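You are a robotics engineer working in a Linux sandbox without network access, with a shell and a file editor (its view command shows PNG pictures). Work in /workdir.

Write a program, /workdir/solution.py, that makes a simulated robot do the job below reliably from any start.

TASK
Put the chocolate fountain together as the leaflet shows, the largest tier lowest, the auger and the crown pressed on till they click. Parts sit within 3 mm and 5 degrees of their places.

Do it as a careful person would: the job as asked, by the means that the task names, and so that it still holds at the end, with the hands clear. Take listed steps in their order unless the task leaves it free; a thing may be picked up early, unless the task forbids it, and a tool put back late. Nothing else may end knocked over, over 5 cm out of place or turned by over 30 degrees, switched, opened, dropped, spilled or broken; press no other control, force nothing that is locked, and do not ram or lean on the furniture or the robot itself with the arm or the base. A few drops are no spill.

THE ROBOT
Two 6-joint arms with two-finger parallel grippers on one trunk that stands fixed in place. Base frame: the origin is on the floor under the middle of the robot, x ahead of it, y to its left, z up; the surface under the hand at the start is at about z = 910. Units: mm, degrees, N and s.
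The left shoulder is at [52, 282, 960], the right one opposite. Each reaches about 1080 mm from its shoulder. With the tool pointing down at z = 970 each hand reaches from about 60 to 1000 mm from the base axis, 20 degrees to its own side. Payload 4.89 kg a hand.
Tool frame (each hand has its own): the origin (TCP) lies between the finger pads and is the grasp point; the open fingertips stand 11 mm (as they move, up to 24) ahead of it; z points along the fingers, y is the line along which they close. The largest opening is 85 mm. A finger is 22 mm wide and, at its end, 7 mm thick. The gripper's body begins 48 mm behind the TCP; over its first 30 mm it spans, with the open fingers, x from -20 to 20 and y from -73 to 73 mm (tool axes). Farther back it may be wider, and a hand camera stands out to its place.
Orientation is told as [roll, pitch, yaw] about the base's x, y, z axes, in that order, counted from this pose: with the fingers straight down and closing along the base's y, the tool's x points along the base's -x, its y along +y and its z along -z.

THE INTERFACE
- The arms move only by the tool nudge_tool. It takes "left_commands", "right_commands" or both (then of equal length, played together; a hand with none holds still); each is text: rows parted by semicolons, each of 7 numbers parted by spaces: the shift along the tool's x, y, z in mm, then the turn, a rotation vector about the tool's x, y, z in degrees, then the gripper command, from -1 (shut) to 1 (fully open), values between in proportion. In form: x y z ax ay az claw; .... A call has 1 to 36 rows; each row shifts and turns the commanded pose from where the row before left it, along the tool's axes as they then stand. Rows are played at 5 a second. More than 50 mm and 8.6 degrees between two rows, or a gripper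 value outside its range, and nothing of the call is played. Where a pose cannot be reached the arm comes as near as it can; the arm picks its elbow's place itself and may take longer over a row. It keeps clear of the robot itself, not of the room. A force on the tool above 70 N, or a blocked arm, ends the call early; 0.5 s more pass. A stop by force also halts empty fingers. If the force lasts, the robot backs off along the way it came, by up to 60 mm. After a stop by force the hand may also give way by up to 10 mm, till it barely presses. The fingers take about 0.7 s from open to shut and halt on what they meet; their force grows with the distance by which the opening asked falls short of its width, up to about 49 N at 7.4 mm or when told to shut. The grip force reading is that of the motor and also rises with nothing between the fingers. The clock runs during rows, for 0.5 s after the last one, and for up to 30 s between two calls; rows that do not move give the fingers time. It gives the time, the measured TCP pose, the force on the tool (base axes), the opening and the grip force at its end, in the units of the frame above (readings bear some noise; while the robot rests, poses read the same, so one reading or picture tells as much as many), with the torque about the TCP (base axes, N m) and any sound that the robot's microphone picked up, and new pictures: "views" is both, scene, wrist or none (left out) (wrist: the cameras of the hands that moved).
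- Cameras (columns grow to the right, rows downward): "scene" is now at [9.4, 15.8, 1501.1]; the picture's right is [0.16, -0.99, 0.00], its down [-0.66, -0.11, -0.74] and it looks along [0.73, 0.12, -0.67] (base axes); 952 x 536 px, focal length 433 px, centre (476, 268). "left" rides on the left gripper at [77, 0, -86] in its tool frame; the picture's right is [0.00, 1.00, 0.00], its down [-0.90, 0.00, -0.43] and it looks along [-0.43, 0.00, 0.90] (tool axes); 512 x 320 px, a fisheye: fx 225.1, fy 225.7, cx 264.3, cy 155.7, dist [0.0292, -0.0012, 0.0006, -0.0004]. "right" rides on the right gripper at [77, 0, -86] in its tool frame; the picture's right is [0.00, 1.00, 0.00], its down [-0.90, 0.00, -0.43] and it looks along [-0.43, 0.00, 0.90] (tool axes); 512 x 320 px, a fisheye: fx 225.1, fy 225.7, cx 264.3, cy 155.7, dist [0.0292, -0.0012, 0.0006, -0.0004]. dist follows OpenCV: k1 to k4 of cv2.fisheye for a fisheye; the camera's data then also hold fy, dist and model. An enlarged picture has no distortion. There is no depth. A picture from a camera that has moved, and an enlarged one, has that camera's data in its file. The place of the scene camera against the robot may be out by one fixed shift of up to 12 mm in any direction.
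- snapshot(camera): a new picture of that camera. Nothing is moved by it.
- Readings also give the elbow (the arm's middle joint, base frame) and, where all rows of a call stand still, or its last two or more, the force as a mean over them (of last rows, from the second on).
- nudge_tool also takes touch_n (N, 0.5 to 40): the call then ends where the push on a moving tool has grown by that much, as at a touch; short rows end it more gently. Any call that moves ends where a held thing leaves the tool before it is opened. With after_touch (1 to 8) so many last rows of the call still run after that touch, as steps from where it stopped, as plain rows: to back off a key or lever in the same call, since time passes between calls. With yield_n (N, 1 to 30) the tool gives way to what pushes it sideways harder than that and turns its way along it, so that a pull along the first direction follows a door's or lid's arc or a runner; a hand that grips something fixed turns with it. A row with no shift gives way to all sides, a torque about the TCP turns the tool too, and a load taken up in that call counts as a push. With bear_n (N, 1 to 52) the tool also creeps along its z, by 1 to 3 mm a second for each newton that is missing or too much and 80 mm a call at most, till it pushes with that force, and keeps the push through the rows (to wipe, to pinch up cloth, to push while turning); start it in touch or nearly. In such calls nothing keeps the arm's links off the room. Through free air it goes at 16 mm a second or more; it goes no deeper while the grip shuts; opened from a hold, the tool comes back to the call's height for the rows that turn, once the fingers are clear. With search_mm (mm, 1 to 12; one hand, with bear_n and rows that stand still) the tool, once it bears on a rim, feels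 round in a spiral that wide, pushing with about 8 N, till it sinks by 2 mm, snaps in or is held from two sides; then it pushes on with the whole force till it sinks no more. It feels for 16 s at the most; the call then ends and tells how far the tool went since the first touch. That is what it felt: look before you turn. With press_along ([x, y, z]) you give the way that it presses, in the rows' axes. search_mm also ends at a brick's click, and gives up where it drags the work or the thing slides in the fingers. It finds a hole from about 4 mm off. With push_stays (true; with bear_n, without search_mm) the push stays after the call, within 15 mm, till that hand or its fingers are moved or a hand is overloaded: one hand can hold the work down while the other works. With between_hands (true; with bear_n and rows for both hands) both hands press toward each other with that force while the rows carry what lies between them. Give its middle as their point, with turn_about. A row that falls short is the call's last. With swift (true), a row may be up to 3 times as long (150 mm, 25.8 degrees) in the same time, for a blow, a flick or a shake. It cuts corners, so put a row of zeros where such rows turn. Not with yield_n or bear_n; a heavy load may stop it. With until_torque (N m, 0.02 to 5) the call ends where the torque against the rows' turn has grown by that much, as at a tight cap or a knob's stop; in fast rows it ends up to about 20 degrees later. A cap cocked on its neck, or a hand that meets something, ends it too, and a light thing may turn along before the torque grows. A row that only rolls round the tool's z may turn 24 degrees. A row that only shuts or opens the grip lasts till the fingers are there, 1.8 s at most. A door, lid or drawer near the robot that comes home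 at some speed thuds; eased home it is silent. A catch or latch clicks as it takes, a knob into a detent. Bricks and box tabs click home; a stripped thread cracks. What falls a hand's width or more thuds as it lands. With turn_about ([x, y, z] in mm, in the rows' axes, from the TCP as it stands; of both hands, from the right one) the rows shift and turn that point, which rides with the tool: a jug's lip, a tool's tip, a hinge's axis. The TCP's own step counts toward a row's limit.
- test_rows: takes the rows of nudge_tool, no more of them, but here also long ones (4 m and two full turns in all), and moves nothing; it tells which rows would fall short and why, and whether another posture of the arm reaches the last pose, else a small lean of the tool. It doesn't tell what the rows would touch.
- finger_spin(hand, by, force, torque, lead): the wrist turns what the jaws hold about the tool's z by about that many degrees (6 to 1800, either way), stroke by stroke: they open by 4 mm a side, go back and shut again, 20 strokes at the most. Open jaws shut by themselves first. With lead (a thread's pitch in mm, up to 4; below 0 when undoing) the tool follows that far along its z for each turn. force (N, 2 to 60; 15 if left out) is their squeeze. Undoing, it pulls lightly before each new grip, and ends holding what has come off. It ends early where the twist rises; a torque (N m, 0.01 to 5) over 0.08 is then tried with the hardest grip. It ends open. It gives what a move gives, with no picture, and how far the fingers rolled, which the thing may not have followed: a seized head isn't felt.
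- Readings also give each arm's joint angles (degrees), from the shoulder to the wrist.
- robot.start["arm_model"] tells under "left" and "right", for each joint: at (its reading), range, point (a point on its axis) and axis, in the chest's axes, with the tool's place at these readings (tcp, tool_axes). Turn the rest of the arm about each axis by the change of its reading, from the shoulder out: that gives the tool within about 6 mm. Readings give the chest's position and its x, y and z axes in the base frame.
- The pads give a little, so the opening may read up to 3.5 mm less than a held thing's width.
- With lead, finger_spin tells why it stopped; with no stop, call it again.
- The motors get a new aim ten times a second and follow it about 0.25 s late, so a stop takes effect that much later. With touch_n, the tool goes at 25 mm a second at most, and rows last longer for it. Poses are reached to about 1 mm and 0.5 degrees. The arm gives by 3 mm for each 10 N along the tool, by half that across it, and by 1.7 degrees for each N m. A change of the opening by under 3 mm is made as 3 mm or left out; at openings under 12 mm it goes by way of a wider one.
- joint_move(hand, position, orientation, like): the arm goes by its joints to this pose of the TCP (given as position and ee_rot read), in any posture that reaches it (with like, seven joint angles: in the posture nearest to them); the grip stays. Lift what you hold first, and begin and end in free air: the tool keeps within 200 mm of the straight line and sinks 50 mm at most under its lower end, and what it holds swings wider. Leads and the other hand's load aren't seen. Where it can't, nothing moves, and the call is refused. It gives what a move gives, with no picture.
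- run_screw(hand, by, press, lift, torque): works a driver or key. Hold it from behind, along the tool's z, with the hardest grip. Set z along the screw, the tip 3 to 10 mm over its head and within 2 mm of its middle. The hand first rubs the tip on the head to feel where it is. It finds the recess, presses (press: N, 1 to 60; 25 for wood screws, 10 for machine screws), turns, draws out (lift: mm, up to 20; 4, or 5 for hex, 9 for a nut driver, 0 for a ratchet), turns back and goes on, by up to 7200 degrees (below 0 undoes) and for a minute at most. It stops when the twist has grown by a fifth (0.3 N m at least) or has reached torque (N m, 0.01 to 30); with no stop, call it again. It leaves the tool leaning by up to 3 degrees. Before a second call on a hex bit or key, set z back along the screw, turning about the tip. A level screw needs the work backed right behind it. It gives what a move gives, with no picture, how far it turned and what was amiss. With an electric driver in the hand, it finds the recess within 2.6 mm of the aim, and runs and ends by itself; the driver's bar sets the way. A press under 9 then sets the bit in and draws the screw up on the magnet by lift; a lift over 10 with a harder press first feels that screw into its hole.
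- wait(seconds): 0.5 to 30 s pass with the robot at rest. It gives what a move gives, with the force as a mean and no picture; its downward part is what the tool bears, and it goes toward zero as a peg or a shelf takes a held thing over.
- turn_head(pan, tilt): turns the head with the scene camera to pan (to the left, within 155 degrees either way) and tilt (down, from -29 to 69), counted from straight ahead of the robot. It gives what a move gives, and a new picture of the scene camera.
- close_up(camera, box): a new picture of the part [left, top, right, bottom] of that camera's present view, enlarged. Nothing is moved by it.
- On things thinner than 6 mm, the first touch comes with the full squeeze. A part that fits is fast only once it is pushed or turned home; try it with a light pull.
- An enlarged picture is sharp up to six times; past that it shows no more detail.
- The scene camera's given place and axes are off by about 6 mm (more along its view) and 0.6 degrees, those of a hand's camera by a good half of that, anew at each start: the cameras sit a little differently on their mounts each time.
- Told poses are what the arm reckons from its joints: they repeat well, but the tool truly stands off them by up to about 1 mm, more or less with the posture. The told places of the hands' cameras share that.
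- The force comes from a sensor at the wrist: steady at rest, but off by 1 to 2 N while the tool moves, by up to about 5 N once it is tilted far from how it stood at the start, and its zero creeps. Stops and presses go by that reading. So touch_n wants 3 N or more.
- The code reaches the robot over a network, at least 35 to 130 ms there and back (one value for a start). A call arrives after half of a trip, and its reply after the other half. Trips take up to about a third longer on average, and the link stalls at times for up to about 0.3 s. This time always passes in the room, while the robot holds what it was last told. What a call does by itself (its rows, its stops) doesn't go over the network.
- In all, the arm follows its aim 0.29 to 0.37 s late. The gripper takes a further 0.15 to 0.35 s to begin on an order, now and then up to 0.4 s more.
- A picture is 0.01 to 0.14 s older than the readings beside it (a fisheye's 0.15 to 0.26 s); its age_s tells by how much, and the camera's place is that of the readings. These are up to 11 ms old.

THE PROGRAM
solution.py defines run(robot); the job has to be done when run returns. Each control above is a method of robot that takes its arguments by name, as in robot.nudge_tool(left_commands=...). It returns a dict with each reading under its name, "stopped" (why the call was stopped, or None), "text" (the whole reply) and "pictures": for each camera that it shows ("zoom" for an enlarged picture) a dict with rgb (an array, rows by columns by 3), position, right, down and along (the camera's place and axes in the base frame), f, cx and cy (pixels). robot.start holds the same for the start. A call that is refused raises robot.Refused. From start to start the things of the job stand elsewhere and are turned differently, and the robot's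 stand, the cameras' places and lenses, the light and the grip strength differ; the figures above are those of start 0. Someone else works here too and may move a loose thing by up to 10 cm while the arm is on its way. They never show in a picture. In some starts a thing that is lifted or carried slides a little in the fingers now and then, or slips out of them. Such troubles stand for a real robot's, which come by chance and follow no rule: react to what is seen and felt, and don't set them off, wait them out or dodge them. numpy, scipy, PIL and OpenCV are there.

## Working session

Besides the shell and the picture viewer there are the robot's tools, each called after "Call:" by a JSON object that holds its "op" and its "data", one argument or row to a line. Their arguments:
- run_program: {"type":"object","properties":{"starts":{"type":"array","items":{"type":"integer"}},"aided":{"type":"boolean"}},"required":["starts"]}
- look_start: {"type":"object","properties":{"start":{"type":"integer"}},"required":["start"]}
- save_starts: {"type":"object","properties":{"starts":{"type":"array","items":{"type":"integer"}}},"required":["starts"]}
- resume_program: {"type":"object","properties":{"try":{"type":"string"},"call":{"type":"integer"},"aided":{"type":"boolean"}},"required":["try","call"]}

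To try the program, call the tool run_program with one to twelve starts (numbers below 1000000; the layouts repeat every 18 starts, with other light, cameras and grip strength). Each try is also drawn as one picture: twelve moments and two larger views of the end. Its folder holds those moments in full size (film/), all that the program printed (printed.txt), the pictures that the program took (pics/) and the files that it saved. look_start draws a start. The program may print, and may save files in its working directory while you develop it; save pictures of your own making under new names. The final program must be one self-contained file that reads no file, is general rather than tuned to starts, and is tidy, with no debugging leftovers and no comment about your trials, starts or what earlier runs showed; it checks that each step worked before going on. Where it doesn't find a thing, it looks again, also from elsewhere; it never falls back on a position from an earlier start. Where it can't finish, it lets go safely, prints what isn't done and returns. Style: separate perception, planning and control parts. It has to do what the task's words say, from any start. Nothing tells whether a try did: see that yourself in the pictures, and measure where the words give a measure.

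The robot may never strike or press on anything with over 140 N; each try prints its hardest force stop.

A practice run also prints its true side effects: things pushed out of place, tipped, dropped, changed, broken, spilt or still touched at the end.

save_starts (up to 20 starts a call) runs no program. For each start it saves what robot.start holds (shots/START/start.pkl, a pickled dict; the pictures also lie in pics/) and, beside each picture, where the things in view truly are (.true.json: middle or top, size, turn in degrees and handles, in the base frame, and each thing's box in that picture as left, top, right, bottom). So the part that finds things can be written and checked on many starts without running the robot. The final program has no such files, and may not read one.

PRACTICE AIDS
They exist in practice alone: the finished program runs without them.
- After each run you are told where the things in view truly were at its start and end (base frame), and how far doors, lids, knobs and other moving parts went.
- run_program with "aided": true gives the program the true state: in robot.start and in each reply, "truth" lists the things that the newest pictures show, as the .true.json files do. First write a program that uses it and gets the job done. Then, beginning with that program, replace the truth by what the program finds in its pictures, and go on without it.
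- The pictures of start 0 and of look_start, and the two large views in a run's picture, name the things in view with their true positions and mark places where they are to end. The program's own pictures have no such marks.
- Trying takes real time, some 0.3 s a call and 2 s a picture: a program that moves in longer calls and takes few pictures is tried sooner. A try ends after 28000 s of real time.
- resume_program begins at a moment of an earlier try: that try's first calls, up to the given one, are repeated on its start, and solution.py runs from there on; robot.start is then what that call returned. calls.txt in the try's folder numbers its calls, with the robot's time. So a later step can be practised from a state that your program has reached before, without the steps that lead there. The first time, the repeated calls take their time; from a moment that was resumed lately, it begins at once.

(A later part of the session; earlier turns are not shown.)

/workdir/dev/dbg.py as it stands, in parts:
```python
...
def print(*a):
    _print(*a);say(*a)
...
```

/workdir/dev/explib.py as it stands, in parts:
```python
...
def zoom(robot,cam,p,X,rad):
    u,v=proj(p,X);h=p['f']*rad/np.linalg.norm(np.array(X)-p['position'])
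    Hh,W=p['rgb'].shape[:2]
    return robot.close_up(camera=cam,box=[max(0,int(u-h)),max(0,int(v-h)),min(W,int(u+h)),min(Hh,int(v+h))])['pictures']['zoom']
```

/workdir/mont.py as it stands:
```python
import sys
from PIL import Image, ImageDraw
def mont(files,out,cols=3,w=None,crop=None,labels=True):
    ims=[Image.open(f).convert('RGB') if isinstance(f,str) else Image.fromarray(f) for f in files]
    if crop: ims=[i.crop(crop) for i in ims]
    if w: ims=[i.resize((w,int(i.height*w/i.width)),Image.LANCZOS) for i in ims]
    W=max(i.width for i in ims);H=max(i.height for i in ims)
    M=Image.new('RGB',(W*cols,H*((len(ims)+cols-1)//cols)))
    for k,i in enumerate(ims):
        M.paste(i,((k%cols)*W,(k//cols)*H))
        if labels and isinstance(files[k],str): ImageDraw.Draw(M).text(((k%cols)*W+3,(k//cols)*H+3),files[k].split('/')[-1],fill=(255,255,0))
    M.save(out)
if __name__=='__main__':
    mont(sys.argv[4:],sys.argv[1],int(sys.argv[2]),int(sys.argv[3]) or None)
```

Call:
{"op": "run_program", "data": {
  "starts": [3006,3007,3008,3009,3010,3011,3012,3013,3014,3015,3016,3017]
}}

```text
start 3006: the program ran to its end; ended at 608 s after 272 calls; force stops 0; side effects: none; picture: runs/037_start3006/film.png
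truly, at the start (base frame, mm): fountain motor base middle [603.0, -236.0, 960.0], turned -90.0 degrees; fountain bowl middle [546.0, -29.0, 941.0], turned -174.0 degrees; fountain tower middle [654.0, 155.0, 1009.0], turned -90.0 degrees; large tier middle [544.0, 163.0, 934.0], turned -90.0 degrees; medium tier middle [512.0, 347.0, 934.0], turned 61.0 degrees; small tier middle [523.0, 485.0, 932.0], turned 147.0 degrees; auger guide middle [703.0, 58.0, 922.0], turned 54.0 degrees; auger middle [654.0, 245.0, 1006.0], turned -90.0 degrees; fountain crown middle [656.0, 317.0, 938.0], turned -34.0 degrees; fountain parts board middle [584.0, 185.0, 922.0], turned -90.0 degrees; cream jug middle [810.0, 292.0, 960.0], turned 150.0 degrees
truly, at the end (base frame, mm): fountain motor base middle [602.0, -236.0, 960.0], turned -90.0 degrees; fountain bowl middle [606.0, -236.0, 1002.0], turned 156.0 degrees; fountain tower middle [606.0, -237.0, 1074.0], turned -120.0 degrees; large tier middle [606.0, -236.0, 1055.0], turned -134.0 degrees; medium tier middle [606.0, -236.0, 1091.0], turned 1.0 degrees; small tier middle [605.0, -236.0, 1125.0], turned 83.0 degrees; auger guide middle [606.0, -236.0, 1166.0], turned 68.0 degrees; auger middle [607.0, -236.0, 1085.0], turned -155.0 degrees; fountain crown middle [606.0, -237.0, 1171.0], turned -73.0 degrees; leaflet middle [593.0, -553.0, 1043.0], turned -91.0 degrees
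truly, parts that move: baking top drawer slides from 0 (shut) to 355 (open) mm: 0 at the start, 0 to 0 on the way, 0 at the end; kitchen scale tare button slides from 0 (shut) to 2 (open) mm: -0 at the start, -0 to -0 on the way, -0 at the end; mixing left drawer slides from 0 (shut) to 355 (open) mm: 0 at the start, 0 to 0 on the way, 0 at the end; baking second drawer slides from 0 (shut) to 355 (open) mm: 0 at the start, 0 to 0 on the way, 0 at the end
The fountain is put together.

start 3007: the program ran to its end; ended at 656 s after 289 calls; force stops 0; side effects: none; picture: runs/037_start3007/film.png
truly, at the start (base frame, mm): fountain motor base middle [504.0, -374.0, 960.0], turned -93.0 degrees; fountain bowl middle [557.0, -176.0, 941.0], turned -63.0 degrees; fountain tower middle [758.0, -37.0, 949.0], turned -93.0 degrees; large tier middle [493.0, 16.0, 934.0], turned -91.0 degrees; medium tier middle [488.0, 156.0, 934.0], turned -91.0 degrees; small tier middle [484.0, 273.0, 934.0], turned -91.0 degrees; auger guide middle [608.0, 148.0, 928.0], turned 65.0 degrees; auger middle [605.0, 95.0, 1006.0], turned -91.0 degrees; fountain crown middle [583.0, 311.0, 938.0], turned 101.0 degrees; fountain parts board middle [533.0, 37.0, 922.0], turned -91.0 degrees; cream jug middle [760.0, 142.0, 960.0], turned 150.0 degrees; bean cup middle [727.0, 340.0, 948.0], turned -180.0 degrees; baking top drawer middle [589.0, 110.0, 764.0], slid to 0.0 (shut 0.0, open 355.0)
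truly, at the end (base frame, mm): fountain motor base middle [504.0, -374.0, 960.0], turned -93.0 degrees; fountain bowl middle [507.0, -375.0, 1002.0], turned -83.0 degrees; fountain tower middle [507.0, -374.0, 1074.0], turned -165.0 degrees; large tier middle [507.0, -374.0, 1055.0], turned -76.0 degrees; medium tier middle [507.0, -374.0, 1091.0], turned -54.0 degrees; small tier middle [507.0, -374.0, 1125.0], turned -137.0 degrees; auger guide middle [507.0, -374.0, 1166.0], turned 5.0 degrees; auger middle [508.0, -374.0, 1085.0], turned -121.0 degrees; fountain crown middle [507.0, -374.0, 1171.0], turned 56.0 degrees; leaflet middle [529.0, -682.0, 1043.0], turned -88.0 degrees
truly, parts that move: baking top drawer slides from 0 (shut) to 355 (open) mm: 0 at the start, 0 to 0 on the way, 0 at the end; kitchen scale tare button slides from 0 (shut) to 2 (open) mm: -0 at the start, -0 to -0 on the way, -0 at the end; press arm turns from -62 (shut) to 0 (open) degrees: -61.8 at the start, -61.8 to -61.8 on the way, -61.8 at the end; mixing left drawer slides from 0 (shut) to 355 (open) mm: 0 at the start, 0 to 0 on the way, 0 at the end; baking second drawer slides from 0 (shut) to 355 (open) mm: 0 at the start, 0 to 0 on the way, 0 at the end; grounds drawer slides from 0 (shut) to 80 (open) mm: 0 at the start, 0 to 0 on the way, 0 at the end
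The fountain is put together.

start 3008: the program ran to its end; ended at 654 s after 279 calls; force stops 0; side effects: none; picture: runs/037_start3008/film.png
truly, at the start (base frame, mm): fountain motor base middle [644.0, -227.0, 960.0], turned -93.0 degrees; fountain bowl middle [688.0, -36.0, 941.0], turned -90.0 degrees; fountain tower middle [757.0, 130.0, 1009.0], turned -90.0 degrees; large tier middle [647.0, 137.0, 934.0], turned -90.0 degrees; medium tier middle [638.0, 277.0, 934.0], turned -90.0 degrees; small tier middle [585.0, 440.0, 931.0], turned 145.0 degrees; auger guide middle [759.0, 270.0, 928.0], turned -169.0 degrees; auger middle [757.0, 220.0, 1006.0], turned -90.0 degrees; fountain crown middle [719.0, 413.0, 938.0], turned 61.0 degrees; fountain parts board middle [687.0, 159.0, 922.0], turned -90.0 degrees; orange half middle [870.0, -204.0, 940.0], turned 90.0 degrees; orange half middle [882.0, -287.0, 940.0], turned 90.0 degrees
truly, at the end (base frame, mm): fountain motor base middle [644.0, -227.0, 960.0], turned -93.0 degrees; fountain bowl middle [648.0, -227.0, 1002.0], turned -104.0 degrees; fountain tower middle [648.0, -227.0, 1074.0], turned -109.0 degrees; large tier middle [648.0, -227.0, 1055.0], turned -121.0 degrees; medium tier middle [649.0, -227.0, 1091.0], turned -134.0 degrees; small tier middle [648.0, -227.0, 1125.0], turned 84.0 degrees; auger guide middle [648.0, -227.0, 1166.0], turned 131.0 degrees; auger middle [648.0, -227.0, 1085.0], turned -81.0 degrees; fountain crown middle [648.0, -227.0, 1171.0], turned 4.0 degrees; leaflet middle [684.0, -554.0, 1043.0], turned -92.0 degrees
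truly, parts that move: kitchen scale tare button slides from 0 (shut) to 2 (open) mm: -0 at the start, -0 to -0 on the way, -0 at the end; mixing left drawer slides from 0 (shut) to 355 (open) mm: 0 at the start, 0 to 0 on the way, 0 at the end; baking top drawer slides from 0 (shut) to 355 (open) mm: 0 at the start, 0 to 0 on the way, 0 at the end; baking second drawer slides from 0 (shut) to 355 (open) mm: 0 at the start, 0 to 0 on the way, 0 at the end; mill crank turns from 0 (shut) to 360 (open) degrees: 0 at the start, 0 to 0 on the way, 0 at the end
The fountain is put together.

start 3009: the program ran to its end; ended at 1327 s after 582 calls; force stops 0; side effects: none; picture: runs/037_start3009/film.png
truly, at the start (base frame, mm): fountain motor base middle [503.0, -277.0, 960.0], turned 2.0 degrees; fountain bowl middle [508.0, -99.0, 941.0], turned 176.0 degrees; fountain tower middle [742.0, 29.0, 949.0], turned 87.0 degrees; large tier middle [454.0, 94.0, 934.0], turned -15.0 degrees; medium tier middle [474.0, 239.0, 934.0], turned -90.0 degrees; small tier middle [418.0, 401.0, 931.0], turned 135.0 degrees; auger guide middle [625.0, 130.0, 928.0], turned 101.0 degrees; auger middle [592.0, 182.0, 1006.0], turned -90.0 degrees; fountain crown middle [576.0, 391.0, 938.0], turned 12.0 degrees; fountain parts board middle [522.0, 121.0, 922.0], turned -90.0 degrees; cream jug middle [760.0, 242.0, 960.0], turned 150.0 degrees; bean cup middle [727.0, 440.0, 948.0], turned -180.0 degrees; orange half middle [720.0, -254.0, 940.0], turned 90.0 degrees; kitchen scale tare button middle [714.0, -35.0, 929.0], slid to -0.0 (shut 0.0, open 2.0)
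truly, at the end (base frame, mm): fountain motor base middle [503.0, -277.0, 960.0], turned 2.0 degrees; fountain bowl middle [504.0, -273.0, 1002.0], turned 146.0 degrees; fountain tower middle [504.0, -273.0, 1074.0], turned 157.0 degrees; large tier middle [504.0, -273.0, 1055.0], turned 50.0 degrees; medium tier middle [504.0, -273.0, 1091.0], turned -150.0 degrees; small tier middle [503.0, -273.0, 1125.0], turned 60.0 degrees; auger guide middle [504.0, -273.0, 1166.0], turned 51.0 degrees; auger middle [503.0, -273.0, 1085.0], turned 123.0 degrees; fountain crown middle [504.0, -273.0, 1171.0], turned -39.0 degrees; leaflet middle [533.0, -617.0, 1043.0], turned -87.0 degrees
truly, parts that move: kitchen scale tare button slides from 0 (shut) to 2 (open) mm: -0 at the start, -0 to -0 on the way, -0 at the end; baking top drawer slides from 0 (shut) to 355 (open) mm: 0 at the start, 0 to 0 on the way, 0 at the end; mill crank turns from 0 (shut) to 360 (open) degrees: 0 at the start, 0 to 0 on the way, 0 at the end; mixing left drawer slides from 0 (shut) to 355 (open) mm: 0 at the start, 0 to 0 on the way, 0 at the end; press arm turns from -62 (shut) to 0 (open) degrees: -61.8 at the start, -61.8 to -61.8 on the way, -61.8 at the end; baking second drawer slides from 0 (shut) to 355 (open) mm: 0 at the start, 0 to 0 on the way, 0 at the end
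bowl, attempt 1: the bowl is not where it was
auger, attempt 1: the auger slipped from the fingers
tower, attempt 1: the tower is not where it seemed to be
tower, attempt 2: the tower is not found
guide, attempt 1: the guide slipped from the fingers
guide, attempt 2: the guide slipped from the fingers
The fountain is put together.

start 3010: the program ran to its end; ended at 639 s after 294 calls; force stops 0; side effects: none; picture: runs/037_start3010/film.png
truly, at the start (base frame, mm): fountain motor base middle [587.0, -269.0, 960.0], turned -90.0 degrees; fountain bowl middle [577.0, -54.0, 941.0], turned -91.0 degrees; fountain tower middle [651.0, 110.0, 1009.0], turned -91.0 degrees; large tier middle [503.0, 115.0, 934.0], turned -78.0 degrees; medium tier middle [537.0, 261.0, 934.0], turned -91.0 degrees; small tier middle [537.0, 430.0, 934.0], turned -42.0 degrees; auger guide middle [664.0, 263.0, 928.0], turned 94.0 degrees; auger middle [653.0, 200.0, 1006.0], turned -91.0 degrees; fountain crown middle [666.0, 380.0, 938.0], turned -72.0 degrees; fountain parts board middle [582.0, 141.0, 922.0], turned -91.0 degrees
truly, at the end (base frame, mm): fountain motor base middle [587.0, -269.0, 960.0], turned -90.0 degrees; fountain bowl middle [591.0, -270.0, 1002.0], turned -116.0 degrees; fountain tower middle [590.0, -270.0, 1074.0], turned -121.0 degrees; large tier middle [591.0, -271.0, 1055.0], turned -123.0 degrees; medium tier middle [590.0, -270.0, 1091.0], turned -136.0 degrees; small tier middle [591.0, -270.0, 1125.0], turned -95.0 degrees; auger guide middle [591.0, -270.0, 1166.0], turned 49.0 degrees; auger middle [591.0, -269.0, 1085.0], turned -158.0 degrees; fountain crown middle [590.0, -270.0, 1171.0], turned -135.0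 degrees; leaflet middle [564.0, -603.0, 1043.0], turned -90.0 degrees
truly, parts that move: baking top drawer slides from 0 (shut) to 355 (open) mm: 0 at the start, 0 to 0 on the way, 0 at the end; mill crank turns from 0 (shut) to 360 (open) degrees: 0 at the start, 0 to 0 on the way, 0 at the end; kitchen scale tare button slides from 0 (shut) to 2 (open) mm: -0 at the start, -0 to -0 on the way, -0 at the end; mixing left drawer slides from 0 (shut) to 355 (open) mm: 0 at the start, 0 to 0 on the way, 0 at the end; press arm turns from -62 (shut) to 0 (open) degrees: -61.8 at the start, -61.8 to -61.8 on the way, -61.8 at the end; baking second drawer slides from 0 (shut) to 355 (open) mm: 0 at the start, 0 to 0 on the way, 0 at the end; grounds drawer slides from 0 (shut) to 80 (open) mm: 0 at the start, 0 to 0 on the way, 0 at the end
small tier, attempt 1: the small tier slipped from the fingers
The fountain is put together.

start 3011: the program ran to its end; ended at 748 s after 426 calls; force stops 0; side effects: none; picture: runs/037_start3011/film.png
truly, at the start (base frame, mm): fountain motor base middle [510.0, -374.0, 960.0], turned -92.0 degrees; fountain bowl middle [503.0, -169.0, 941.0], turned -3.0 degrees; fountain tower middle [631.0, -84.0, 1009.0], turned -26.0 degrees; large tier middle [502.0, 35.0, 934.0], turned -89.0 degrees; medium tier middle [492.0, 175.0, 934.0], turned -89.0 degrees; small tier middle [471.0, 314.0, 934.0], turned -165.0 degrees; auger guide middle [588.0, 207.0, 928.0], turned -18.0 degrees; auger middle [611.0, 119.0, 1006.0], turned -89.0 degrees; fountain crown middle [612.0, 303.0, 938.0], turned 73.0 degrees; fountain parts board middle [541.0, 58.0, 922.0], turned -89.0 degrees; kitchen scale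 tare button middle [714.0, -135.0, 929.0], slid to -0.0 (shut 0.0, open 2.0); orange half middle [720.0, -354.0, 940.0], turned 90.0 degrees
truly, at the end (base frame, mm): fountain motor base middle [510.0, -374.0, 960.0], turned -92.0 degrees; fountain bowl middle [514.0, -373.0, 1002.0], turned -17.0 degrees; fountain tower middle [514.0, -373.0, 1074.0], turned -44.0 degrees; large tier middle [514.0, -373.0, 1055.0], turned -74.0 degrees; medium tier middle [515.0, -377.0, 1154.0], turned -36.0 degrees; small tier middle [471.0, 314.0, 934.0], turned -165.0 degrees; auger guide middle [588.0, 207.0, 928.0], turned -18.0 degrees; auger middle [514.0, -374.0, 1085.0], turned -103.0 degrees; fountain crown middle [612.0, 303.0, 938.0], turned 73.0 degrees; leaflet middle [522.0, -709.0, 1043.0], turned -87.0 degrees
truly, parts that move: kitchen scale tare button slides from 0 (shut) to 2 (open) mm: -0 at the start, -0 to -0 on the way, -0 at the end; baking top drawer slides from 0 (shut) to 355 (open) mm: 0 at the start, 0 to 0 on the way, 0 at the end; press arm turns from -62 (shut) to 0 (open) degrees: -61.8 at the start, -61.8 to -61.8 on the way, -61.8 at the end; mixing left drawer slides from 0 (shut) to 355 (open) mm: 0 at the start, 0 to 0 on the way, 0 at the end; baking second drawer slides from 0 (shut) to 355 (open) mm: 0 at the start, 0 to 0 on the way, 0 at the end; grounds drawer slides from 0 (shut) to 80 (open) mm: 0 at the start, 0 to 0 on the way, 0 at the end
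bowl, attempt 1: the bowl is not where it was
medium tier, attempt 1: the medium tier slipped from the fingers
medium tier, attempt 2: the medium tier slipped from the fingers
medium tier, attempt 3: the medium tier is not found
medium tier, attempt 4: the medium tier is not found
medium tier, attempt 5: the medium tier is not found
medium tier, attempt 6: the medium tier is not found
medium tier, attempt 7: the medium tier is not found
medium tier, attempt 8: the medium tier is not found
Not done: the medium tier could not be put on. Not in place: medium tier, small tier, guide, crown.

start 3012: the program ran to its end; ended at 677 s after 312 calls; force stops 0; side effects: none; picture: runs/037_start3012/film.png
truly, at the start (base frame, mm): fountain motor base middle [500.0, -421.0, 960.0], turned -93.0 degrees; fountain bowl middle [484.0, -210.0, 941.0], turned -90.0 degrees; fountain tower middle [587.0, -55.0, 1009.0], turned -13.0 degrees; large tier middle [444.0, -37.0, 934.0], turned -90.0 degrees; medium tier middle [404.0, 100.0, 934.0], turned -113.0 degrees; small tier middle [392.0, 260.0, 932.0], turned 150.0 degrees; auger guide middle [511.0, 290.0, 919.0], turned -118.0 degrees; auger middle [554.0, 45.0, 1006.0], turned -90.0 degrees; fountain crown middle [588.0, 129.0, 938.0], turned 179.0 degrees; fountain parts board middle [484.0, -15.0, 922.0], turned -90.0 degrees; orange half middle [670.0, -404.0, 940.0], turned 90.0 degrees; kitchen scale tare button middle [664.0, -185.0, 929.0], slid to -0.0 (shut 0.0, open 2.0); orange half middle [682.0, -487.0, 940.0], turned 90.0 degrees; serving board middle [680.0, -487.0, 916.0], turned 90.0 degrees
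truly, at the end (base frame, mm): fountain motor base middle [500.0, -421.0, 960.0], turned -93.0 degrees; fountain bowl middle [504.0, -420.0, 1002.0], turned -99.0 degrees; fountain tower middle [504.0, -420.0, 1074.0], turned -49.0 degrees; large tier middle [504.0, -420.0, 1055.0], turned -120.0 degrees; medium tier middle [504.0, -421.0, 1091.0], turned -121.0 degrees; small tier middle [504.0, -420.0, 1125.0], turned 77.0 degrees; auger guide middle [504.0, -421.0, 1166.0], turned 167.0 degrees; auger middle [504.0, -421.0, 1085.0], turned -118.0 degrees; fountain crown middle [504.0, -420.0, 1171.0], turned 170.0 degrees; leaflet middle [481.0, -731.0, 1043.0], turned -88.0 degrees; orange half middle [670.0, -404.0, 940.0], turned 90.0 degrees; orange half middle [682.0, -487.0, 940.0], turned 90.0 degrees; orange half middle [670.0, -570.0, 940.0], turned 90.0 degrees
truly, parts that move: kitchen scale tare button slides from 0 (shut) to 2 (open) mm: -0 at the start, -0 to -0 on the way, -0 at the end; mill crank turns from 0 (shut) to 360 (open) degrees: 0 at the start, 0 to 0 on the way, 0 at the end; grounds drawer slides from 0 (shut) to 80 (open) mm: 0 at the start, 0 to 0 on the way, 0 at the end; press arm turns from -62 (shut) to 0 (open) degrees: -61.8 at the start, -61.8 to -61.8 on the way, -61.8 at the end; reamer turns from 0 (shut) to 360 (open) degrees: 0 at the start, 0 to 0 on the way, 0 at the end; mixing left drawer slides from 0 (shut) to 355 (open) mm: 0 at the start, 0 to 0 on the way, 0 at the end; baking top drawer slides from 0 (shut) to 355 (open) mm: 0 at the start, 0 to 0 on the way, 0 at the end; baking second drawer slides from 0 (shut) to 355 (open) mm: 0 at the start, 0 to 0 on the way, 0 at the end
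large tier, attempt 1: the large tier slipped from the fingers
The fountain is put together.

start 3013: the program ran to its end; ended at 642 s after 287 calls; force stops 0; side effects: none; picture: runs/037_start3013/film.png
truly, at the start (base frame, mm): fountain motor base middle [610.0, -358.0, 960.0], turned -80.0 degrees; fountain bowl middle [517.0, -152.0, 941.0], turned 19.0 degrees; fountain tower middle [799.0, 75.0, 932.0], turned 85.0 degrees; large tier middle [530.0, 22.0, 934.0], turned -90.0 degrees; medium tier middle [521.0, 162.0, 934.0], turned -90.0 degrees; small tier middle [513.0, 339.0, 933.0], turned 0.0 degrees; auger guide middle [673.0, 198.0, 928.0], turned 51.0 degrees; auger middle [640.0, 105.0, 1006.0], turned -90.0 degrees; fountain crown middle [648.0, 298.0, 938.0], turned 60.0 degrees; fountain parts board middle [570.0, 45.0, 922.0], turned -90.0 degrees; kitchen scale tare button middle [764.0, -135.0, 929.0], slid to -0.0 (shut 0.0, open 2.0)
truly, at the end (base frame, mm): fountain motor base middle [610.0, -358.0, 960.0], turned -80.0 degrees; fountain bowl middle [614.0, -357.0, 1002.0], turned -2.0 degrees; fountain tower middle [614.0, -357.0, 1074.0], turned 136.0 degrees; large tier middle [614.0, -357.0, 1055.0], turned -109.0 degrees; medium tier middle [614.0, -357.0, 1091.0], turned -134.0 degrees; small tier middle [614.0, -357.0, 1125.0], turned -53.0 degrees; auger guide middle [614.0, -357.0, 1166.0], turned 48.0 degrees; auger middle [614.0, -357.0, 1085.0], turned -121.0 degrees; fountain crown middle [614.0, -357.0, 1171.0], turned 16.0 degrees; leaflet middle [586.0, -675.0, 1043.0], turned -88.0 degrees
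truly, parts that move: kitchen scale tare button slides from 0 (shut) to 2 (open) mm: -0 at the start, -0 to -0 on the way, -0 at the end; mixing left drawer slides from 0 (shut) to 355 (open) mm: 0 at the start, 0 to 0 on the way, 0 at the end; baking top drawer slides from 0 (shut) to 355 (open) mm: 0 at the start, 0 to 0 on the way, 0 at the end; baking second drawer slides from 0 (shut) to 355 (open) mm: 0 at the start, 0 to 0 on the way, 0 at the end; grounds drawer slides from 0 (shut) to 80 (open) mm: 0 at the start, 0 to 0 on the way, 0 at the end
The fountain is put together.

start 3014: the program ran to its end; ended at 897 s after 401 calls; force stops 0; side effects: none; picture: runs/037_start3014/film.png
truly, at the start (base frame, mm): fountain motor base middle [524.0, -434.0, 960.0], turned -5.0 degrees; fountain bowl middle [568.0, -232.0, 941.0], turned -92.0 degrees; fountain tower middle [796.0, -116.0, 949.0], turned 93.0 degrees; large tier middle [534.0, -58.0, 934.0], turned -92.0 degrees; medium tier middle [502.0, 77.0, 934.0], turned 85.0 degrees; small tier middle [536.0, 219.0, 934.0], turned -119.0 degrees; auger guide middle [616.0, 102.0, 928.0], turned 16.0 degrees; auger middle [647.0, 20.0, 1006.0], turned -92.0 degrees; fountain crown middle [672.0, 217.0, 938.0], turned 179.0 degrees; fountain parts board middle [575.0, -37.0, 922.0], turned -92.0 degrees; cream jug middle [810.0, 92.0, 960.0], turned 150.0 degrees; orange half middle [770.0, -404.0, 940.0], turned 90.0 degrees
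truly, at the end (base frame, mm): fountain motor base middle [524.0, -434.0, 960.0], turned -5.0 degrees; fountain bowl middle [523.0, -430.0, 1002.0], turned -92.0 degrees; fountain tower middle [523.0, -429.0, 1074.0], turned -168.0 degrees; large tier middle [523.0, -430.0, 1055.0], turned -69.0 degrees; medium tier middle [523.0, -430.0, 1091.0], turned 115.0 degrees; small tier middle [523.0, -430.0, 1125.0], turned -171.0 degrees; auger guide middle [523.0, -430.0, 1166.0], turned 1.0 degrees; auger middle [524.0, -430.0, 1085.0], turned -125.0 degrees; fountain crown middle [523.0, -429.0, 1171.0], turned 142.0 degrees
truly, parts that move: mill crank turns from 0 (shut) to 360 (open) degrees: 0 at the start, 0 to 0 on the way, 0 at the end; kitchen scale tare button slides from 0 (shut) to 2 (open) mm: -0 at the start, -0 to -0 on the way, -0 at the end; mixing left drawer slides from 0 (shut) to 355 (open) mm: 0 at the start, 0 to 0 on the way, 0 at the end; baking top drawer slides from 0 (shut) to 355 (open) mm: 0 at the start, 0 to 0 on the way, 0 at the end; reamer turns from 0 (shut) to 360 (open) degrees: 0 at the start, 0 to 0 on the way, 0 at the end; baking second drawer slides from 0 (shut) to 355 (open) mm: 0 at the start, 0 to 0 on the way, 0 at the end; grounds drawer slides from 0 (shut) to 80 (open) mm: 0 at the start, 0 to 0 on the way, 0 at the end
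tower, attempt 1: the tower slipped from the fingers
tower, attempt 2: the tower slipped from the fingers
guide, attempt 1: the guide is not home
The fountain is put together.

start 3015: the program ran to its end; ended at 698 s after 327 calls; force stops 0; side effects: none; picture: runs/037_start3015/film.png
truly, at the start (base frame, mm): fountain motor base middle [543.0, -327.0, 960.0], turned -90.0 degrees; fountain bowl middle [524.0, -115.0, 941.0], turned -174.0 degrees; fountain tower middle [593.0, 223.0, 1009.0], turned 134.0 degrees; large tier middle [500.0, 65.0, 934.0], turned -91.0 degrees; medium tier middle [495.0, 205.0, 934.0], turned -91.0 degrees; small tier middle [512.0, 339.0, 934.0], turned -37.0 degrees; auger guide middle [605.0, 373.0, 928.0], turned -93.0 degrees; auger middle [612.0, 145.0, 1006.0], turned -91.0 degrees; fountain crown middle [605.0, 315.0, 938.0], turned -91.0 degrees; fountain parts board middle [541.0, 86.0, 922.0], turned -91.0 degrees; kitchen scale tare button middle [714.0, -85.0, 929.0], slid to -0.0 (shut 0.0, open 2.0); orange half middle [720.0, -304.0, 940.0], turned 90.0 degrees; dessert spoon middle [789.0, -172.0, 914.0], turned 178.0 degrees; kitchen scale middle [800.0, -30.0, 919.0], turned -90.0 degrees
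truly, at the end (base frame, mm): fountain motor base middle [543.0, -327.0, 960.0], turned -90.0 degrees; fountain bowl middle [547.0, -327.0, 1002.0], turned 172.0 degrees; fountain tower middle [547.0, -327.0, 1074.0], turned 89.0 degrees; large tier middle [548.0, -327.0, 1055.0], turned -156.0 degrees; medium tier middle [547.0, -327.0, 1091.0], turned -151.0 degrees; small tier middle [547.0, -327.0, 1125.0], turned -81.0 degrees; auger guide middle [548.0, -327.0, 1166.0], turned -165.0 degrees; auger middle [547.0, -327.0, 1085.0], turned -132.0 degrees; fountain crown middle [547.0, -327.0, 1171.0], turned -153.0 degrees; leaflet middle [529.0, -655.0, 1043.0], turned -94.0 degrees
truly, parts that move: kitchen scale tare button slides from 0 (shut) to 2 (open) mm: -0 at the start, -0 to -0 on the way, -0 at the end; baking top drawer slides from 0 (shut) to 355 (open) mm: 0 at the start, 0 to 0 on the way, 0 at the end; mixing left drawer slides from 0 (shut) to 355 (open) mm: 0 at the start, 0 to 0 on the way, 0 at the end; baking second drawer slides from 0 (shut) to 355 (open) mm: 0 at the start, 0 to 0 on the way, 0 at the end; grounds drawer slides from 0 (shut) to 80 (open) mm: 0 at the start, 0 to 0 on the way, 0 at the end
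large tier, attempt 1: the large tier slipped from the fingers
small tier, attempt 1: the grip on the small tier is not as planned
crown, attempt 1: the crown is not where it was
The fountain is put together.

start 3016: the program ran to its end; ended at 592 s after 258 calls; force stops 0; side effects: none; picture: runs/037_start3016/film.png
truly, at the start (base frame, mm): fountain motor base middle [581.0, -367.0, 960.0], turned 170.0 degrees; fountain bowl middle [547.0, -152.0, 941.0], turned -180.0 degrees; fountain tower middle [626.0, 57.0, 1009.0], turned -158.0 degrees; large tier middle [510.0, 32.0, 934.0], turned -98.0 degrees; medium tier middle [556.0, 186.0, 934.0], turned -72.0 degrees; small tier middle [530.0, 328.0, 934.0], turned -10.0 degrees; auger guide middle [669.0, 162.0, 928.0], turned 89.0 degrees; auger middle [652.0, 109.0, 1006.0], turned -89.0 degrees; fountain crown middle [631.0, 313.0, 938.0], turned -66.0 degrees; fountain parts board middle [582.0, 49.0, 922.0], turned -89.0 degrees; orange half middle [770.0, -354.0, 940.0], turned 90.0 degrees; bean cup middle [777.0, 340.0, 948.0], turned -180.0 degrees; kitchen scale tare button middle [764.0, -135.0, 929.0], slid to -0.0 (shut 0.0, open 2.0); cream jug middle [810.0, 142.0, 960.0], turned 150.0 degrees; orange half middle [782.0, -437.0, 940.0], turned 90.0 degrees; serving board middle [780.0, -437.0, 916.0], turned 90.0 degrees
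truly, at the end (base frame, mm): fountain motor base middle [581.0, -367.0, 960.0], turned 170.0 degrees; fountain bowl middle [581.0, -371.0, 1002.0], turned 171.0 degrees; fountain tower middle [581.0, -370.0, 1074.0], turned 172.0 degrees; large tier middle [581.0, -370.0, 1055.0], turned -156.0 degrees; medium tier middle [581.0, -370.0, 1091.0], turned -117.0 degrees; small tier middle [581.0, -370.0, 1125.0], turned -75.0 degrees; auger guide middle [581.0, -371.0, 1166.0], turned 44.0 degrees; auger middle [580.0, -371.0, 1085.0], turned -134.0 degrees; fountain crown middle [581.0, -370.0, 1171.0], turned -109.0 degrees; leaflet middle [560.0, -721.0, 1043.0], turned -89.0 degrees
truly, parts that move: kitchen scale tare button slides from 0 (shut) to 2 (open) mm: -0 at the start, -0 to -0 on the way, -0 at the end; mill crank turns from 0 (shut) to 360 (open) degrees: 0 at the start, 0 to 0 on the way, 0 at the end; mixing left drawer slides from 0 (shut) to 355 (open) mm: 0 at the start, 0 to 0 on the way, 0 at the end; baking top drawer slides from 0 (shut) to 355 (open) mm: 0 at the start, 0 to 0 on the way, 0 at the end; baking second drawer slides from 0 (shut) to 355 (open) mm: 0 at the start, 0 to 0 on the way, 0 at the end; grounds drawer slides from 0 (shut) to 80 (open) mm: 0 at the start, 0 to 0 on the way, 0 at the end
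The fountain is put together.

start 3017: the program ran to its end; ended at 668 s after 304 calls; force stops 0; side effects: none; picture: runs/037_start3017/film.png
truly, at the start (base frame, mm): fountain motor base middle [573.0, -378.0, 960.0], turned -90.0 degrees; fountain bowl middle [560.0, -194.0, 941.0], turned 87.0 degrees; fountain tower middle [684.0, -67.0, 1009.0], turned -103.0 degrees; large tier middle [544.0, 13.0, 934.0], turned -90.0 degrees; medium tier middle [557.0, 150.0, 934.0], turned 106.0 degrees; small tier middle [495.0, 336.0, 931.0], turned 20.0 degrees; auger guide middle [702.0, 13.0, 923.0], turned 84.0 degrees; auger middle [654.0, 95.0, 1006.0], turned -90.0 degrees; fountain crown middle [632.0, 303.0, 938.0], turned 83.0 degrees; fountain parts board middle [584.0, 35.0, 922.0], turned -90.0 degrees
truly, at the end (base frame, mm): fountain motor base middle [573.0, -378.0, 960.0], turned -90.0 degrees; fountain bowl middle [578.0, -378.0, 1002.0], turned 71.0 degrees; fountain tower middle [578.0, -378.0, 1074.0], turned -118.0 degrees; large tier middle [578.0, -377.0, 1055.0], turned -153.0 degrees; medium tier middle [577.0, -377.0, 1091.0], turned 59.0 degrees; small tier middle [577.0, -378.0, 1125.0], turned -61.0 degrees; auger guide middle [578.0, -377.0, 1166.0], turned 53.0 degrees; auger middle [578.0, -378.0, 1085.0], turned -127.0 degrees; fountain crown middle [578.0, -378.0, 1171.0], turned 49.0 degrees; leaflet middle [581.0, -718.0, 1043.0], turned -91.0 degrees
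truly, parts that move: kitchen scale tare button slides from 0 (shut) to 2 (open) mm: -0 at the start, -0 to -0 on the way, -0 at the end; mixing left drawer slides from 0 (shut) to 355 (open) mm: 0 at the start, 0 to 0 on the way, 0 at the end; baking top drawer slides from 0 (shut) to 355 (open) mm: 0 at the start, 0 to 0 on the way, 0 at the end; baking second drawer slides from 0 (shut) to 355 (open) mm: 0 at the start, 0 to 0 on the way, 0 at the end; grounds drawer slides from 0 (shut) to 80 (open) mm: 0 at the start, 0 to 0 on the way, 0 at the end
bowl, attempt 1: the bowl is not where it was
guide, attempt 1: the guide slipped from the fingers
The fountain is put together.
```

View /workdir/runs/037_start3011/film.png

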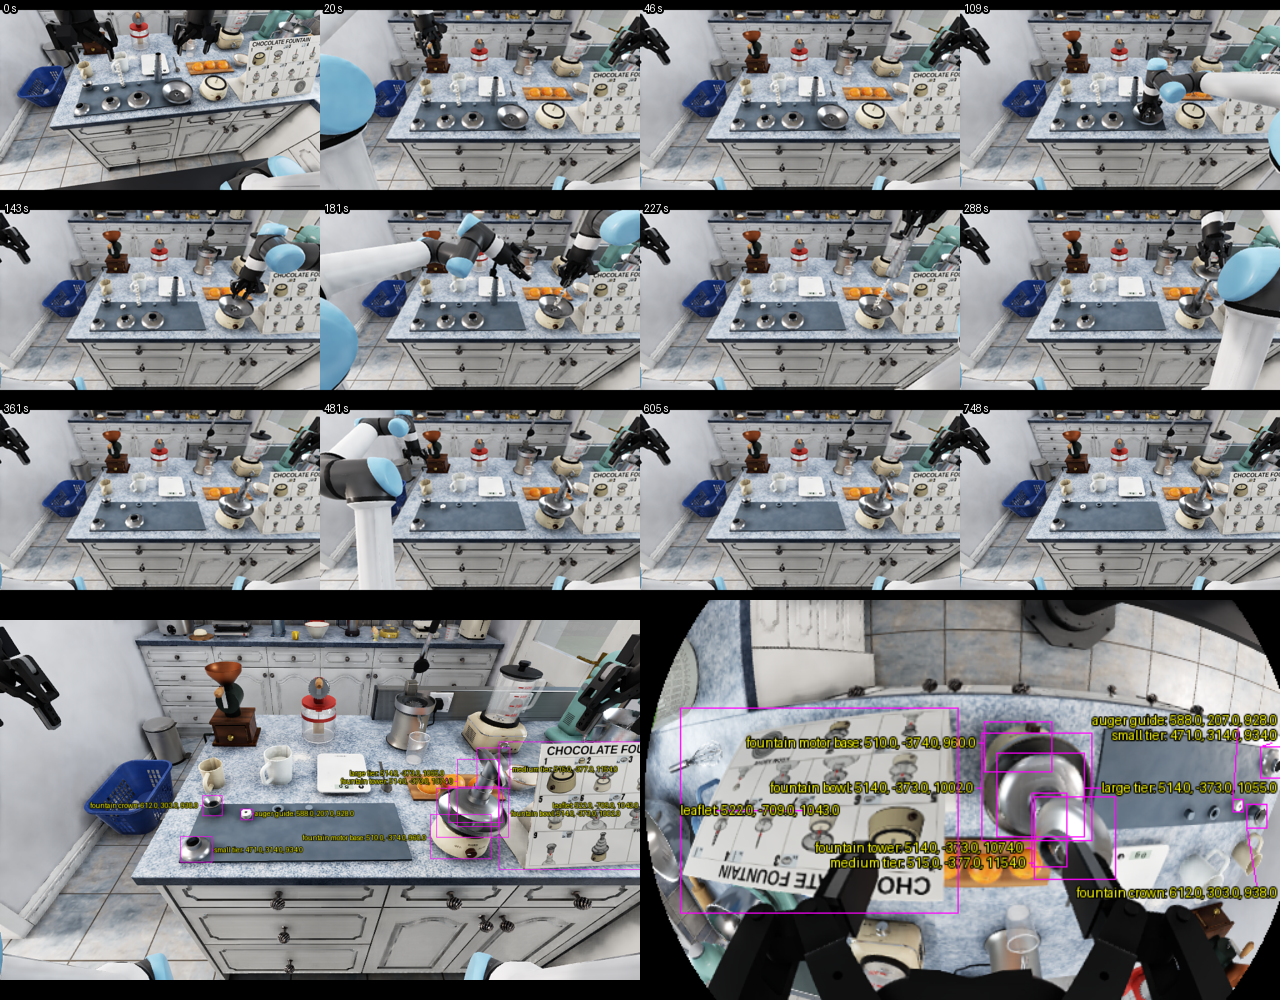

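```bash
cd /workdir; ls runs/037_start3011 runs/037_start3011/film; ls runs/037_start3011/pics | wc -l; sed -n 150,260p runs/037_start3011/calls.txt | cut -c1-200; cat dev/mont.py
```

```text
runs/037_start3011:
calls.txt
film
film.png
pics
printed.txt
solution.py

runs/037_start3011/film:
00_0s.png
01_20s.png
02_46s.png
03_109s.png
04_143s.png
05_181s.png
06_227s.png
07_288s.png
08_361s.png
09_481s.png
10_605s.png
11_748s.png
490
150 316.2 s nudge_tool
151 316.3 s close_up
152 316.3 s close_up
153 316.4 s close_up
154 322.5 s nudge_tool
155 323.9 s nudge_tool
156 328.4 s nudge_tool
157 328.5 s close_up
158 328.5 s close_up
159 330.7 s nudge_tool
160 332.4 s nudge_tool
161 334.0 s nudge_tool
162 336.3 s nudge_tool
163 337.9 s nudge_tool
164 340.2 s nudge_tool
165 342.0 s nudge_tool
166 344.7 s nudge_tool
167 346.6 s nudge_tool
168 349.0 s nudge_tool
169 351.1 s nudge_tool
170 355.6 s nudge_tool
171 355.7 s close_up
172 355.8 s close_up
173 355.8 s close_up
174 355.9 s close_up
175 356.0 s close_up
176 356.0 s close_up
177 356.1 s close_up
178 356.2 s close_up
179 361.1 s nudge_tool
180 366.2 s nudge_tool
181 366.3 s close_up
182 366.4 s close_up
183 370.5 s nudge_tool
184 370.6 s close_up
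185 370.6 s close_up
186 373.0 s nudge_tool
187 374.6 s nudge_tool
188 376.9 s nudge_tool
189 378.6 s nudge_tool
190 381.2 s nudge_tool
191 383.1 s nudge_tool
192 390.6 s nudge_tool
193 392.7 s nudge_tool
194 394.7 s nudge_tool
195 395.6 s nudge_tool
196 398.7 s nudge_tool
197 398.7 s close_up
198 398.8 s close_up
199 398.9 s close_up
200 398.9 s close_up
201 399.0 s close_up
202 399.1 s close_up
203 399.2 s close_up
204 399.2 s close_up
205 406.6 s nudge_tool
206 406.6 s close_up
207 406.7 s close_up
208 406.8 s close_up
209 418.0 s nudge_tool
210 418.0 s close_up
211 418.1 s close_up
212 421.0 s nudge_tool
213 421.1 s close_up
214 421.1 s close_up
215 422.9 s nudge_tool
216 423.0 s close_up
217 423.1 s close_up
218 426.6 s nudge_tool
219 426.6 s close_up
220 430.1 s nudge_tool
221 431.6 s nudge_tool
222 435.1 s nudge_tool
223 435.1 s close_up
224 438.6 s nudge_tool
225 438.7 s close_up
226 438.8 s close_up
227 438.8 s close_up
228 438.9 s close_up
229 439.0 s close_up
230 439.0 s close_up
231 439.1 s close_up
232 439.2 s close_up
233 454.0 s nudge_tool
234 459.2 s nudge_tool
235 459.2 s close_up
236 459.3 s close_up
237 461.7 s nudge_tool
238 466.8 s nudge_tool
239 466.9 s close_up
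240 466.9 s close_up
241 467.0 s close_up
242 467.1 s close_up
243 467.1 s close_up
244 467.2 s close_up
245 467.3 s close_up
246 467.3 s close_up
247 473.9 s nudge_tool
248 477.6 s nudge_tool
249 477.6 s close_up
250 477.7 s close_up
251 480.6 s nudge_tool
252 480.6 s close_up
253 480.7 s close_up
254 482.5 s nudge_tool
255 482.5 s close_up
256 482.6 s close_up
257 486.1 s nudge_tool
258 486.1 s close_up
259 489.6 s nudge_tool
260 493.1 s nudge_tool
# usage: mont.py run n n n ... : montage of the zoom pictures with these numbers
import sys,glob,cv2,numpy as np
from PIL import Image
d=glob.glob(f'/workdir/runs/{sys.argv[1]}*')[0];ims=[]
for n in sys.argv[2:]:
    im=np.array(Image.open(f'{d}/pics/{int(n):03d}_zoom.png').convert('RGB'));h,w=im.shape[:2];s=min(400/w,300/h)
    im=cv2.resize(im,None,fx=s,fy=s,interpolation=cv2.INTER_AREA);t=np.zeros((300,400,3),np.uint8);t[:im.shape[0],:im.shape[1]]=im[:300,:400]
    cv2.putText(t,n,(3,14),0,.5,(255,255,0),1);ims.append(t)
while len(ims)%4: ims.append(ims[0]*0)
Image.fromarray(np.vstack([np.hstack(ims[k:k+4]) for k in range(0,len(ims),4)])).save('/workdir/pics/a.png')
```

```bash
cd /workdir && ls runs/037_start3011/pics | grep png | sed -n 60,135p | tr '\n' ' '; python3 - <<'EOF'
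import json,glob
for f in sorted(glob.glob('/workdir/runs/037_start3011/pics/*zoom.json'))[84:125]:
    d=json.load(open(f));print(f[-13:],[round(x) for x in d['position']],round(d['f']))
EOF
```

```text
153_zoom.png 158_zoom.png 159_zoom.png 169_zoom.png 170_zoom.png 171_zoom.png 180_zoom.png 181_zoom.png 182_zoom.png 187_zoom.png 188_zoom.png 202_zoom.png 203_zoom.png 204_zoom.png 205_zoom.png 206_zoom.png 207_zoom.png 208_zoom.png 209_zoom.png 213_zoom.png 214_zoom.png 216_zoom.png 217_zoom.png 230_zoom.png 231_zoom.png 232_zoom.png 233_zoom.png 234_zoom.png 235_zoom.png 236_zoom.png 237_zoom.png 240_zoom.png 241_zoom.png 242_zoom.png 244_zoom.png 245_zoom.png 247_zoom.png 248_zoom.png 250_zoom.png 251_zoom.png 253_zoom.png 258_zoom.png 260_zoom.png 261_zoom.png 262_zoom.png 263_zoom.png 264_zoom.png 265_zoom.png 266_zoom.png 267_zoom.png 271_zoom.png 272_zoom.png 275_zoom.png 276_zoom.png 277_zoom.png 278_zoom.png 279_zoom.png 280_zoom.png 281_zoom.png 282_zoom.png 285_zoom.png 286_zoom.png 289_zoom.png 290_zoom.png 292_zoom.png 293_zoom.png 295_zoom.png 298_zoom.png 300_zoom.png 301_zoom.png 302_zoom.png 303_zoom.png 304_zoom.png 305_zoom.png 306_zoom.png 307_zoom.png 236_zoom.json [11, 0, 1501] 1477
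237_zoom.json [11, 0, 1501] 1477
240_zoom.json [11, 0, 1501] 1753
241_zoom.json [514, -67, 1306] 854
242_zoom.json [354, -468, 1377] 698
244_zoom.json [652, 383, 1157] 765
245_zoom.json [11, 0, 1501] 2541
247_zoom.json [781, 393, 1148] 773
248_zoom.json [11, 0, 1501] 2541
250_zoom.json [769, 387, 1171] 794
251_zoom.json [11, 0, 1501] 2541
253_zoom.json [623, 230, 1328] 343
258_zoom.json [624, -230, 1331] 341
260_zoom.json [11, 0, 1501] 1477
261_zoom.json [11, 0, 1501] 1477
262_zoom.json [11, 0, 1501] 1477
263_zoom.json [11, 0, 1501] 1477
264_zoom.json [11, 0, 1501] 1477
265_zoom.json [11, 0, 1501] 1477
266_zoom.json [11, 0, 1501] 1477
267_zoom.json [11, 0, 1501] 1477
271_zoom.json [640, 84, 1149] 760
272_zoom.json [11, 0, 1501] 2541
275_zoom.json [11, 0, 1501] 1477
276_zoom.json [11, 0, 1501] 1477
277_zoom.json [11, 0, 1501] 1477
278_zoom.json [11, 0, 1501] 1477
279_zoom.json [11, 0, 1501] 1477
280_zoom.json [11, 0, 1501] 1477
281_zoom.json [11, 0, 1501] 1477
282_zoom.json [11, 0, 1501] 1477
285_zoom.json [652, 384, 1158] 765
286_zoom.json [11, 0, 1501] 2541
289_zoom.json [782, 394, 1149] 780
290_zoom.json [11, 0, 1501] 2541
292_zoom.json [768, 386, 1170] 781
293_zoom.json [11, 0, 1501] 2541
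295_zoom.json [624, 229, 1329] 343
298_zoom.json [625, -230, 1328] 339
300_zoom.json [11, 0, 1501] 1477
301_zoom.json [11, 0, 1501] 1477
```

```bash
cd /workdir && python3 - <<'EOF'
import numpy as np,cv2
from PIL import Image
ims=[]
for n in (240,241,242):
    im=np.array(Image.open(f'/workdir/runs/037_start3011/pics/{n}_zoom.png').convert('RGB'));h,w=im.shape[:2];print(h,w);x=(w-h)//2
    ims.append(cv2.resize(im[:,max(x,0):x+h],(520,520),interpolation=cv2.INTER_AREA))
Image.fromarray(np.hstack(ims)).save('/workdir/pics/a.png')
EOF
```

```text
536 952
512 512
512 512
```

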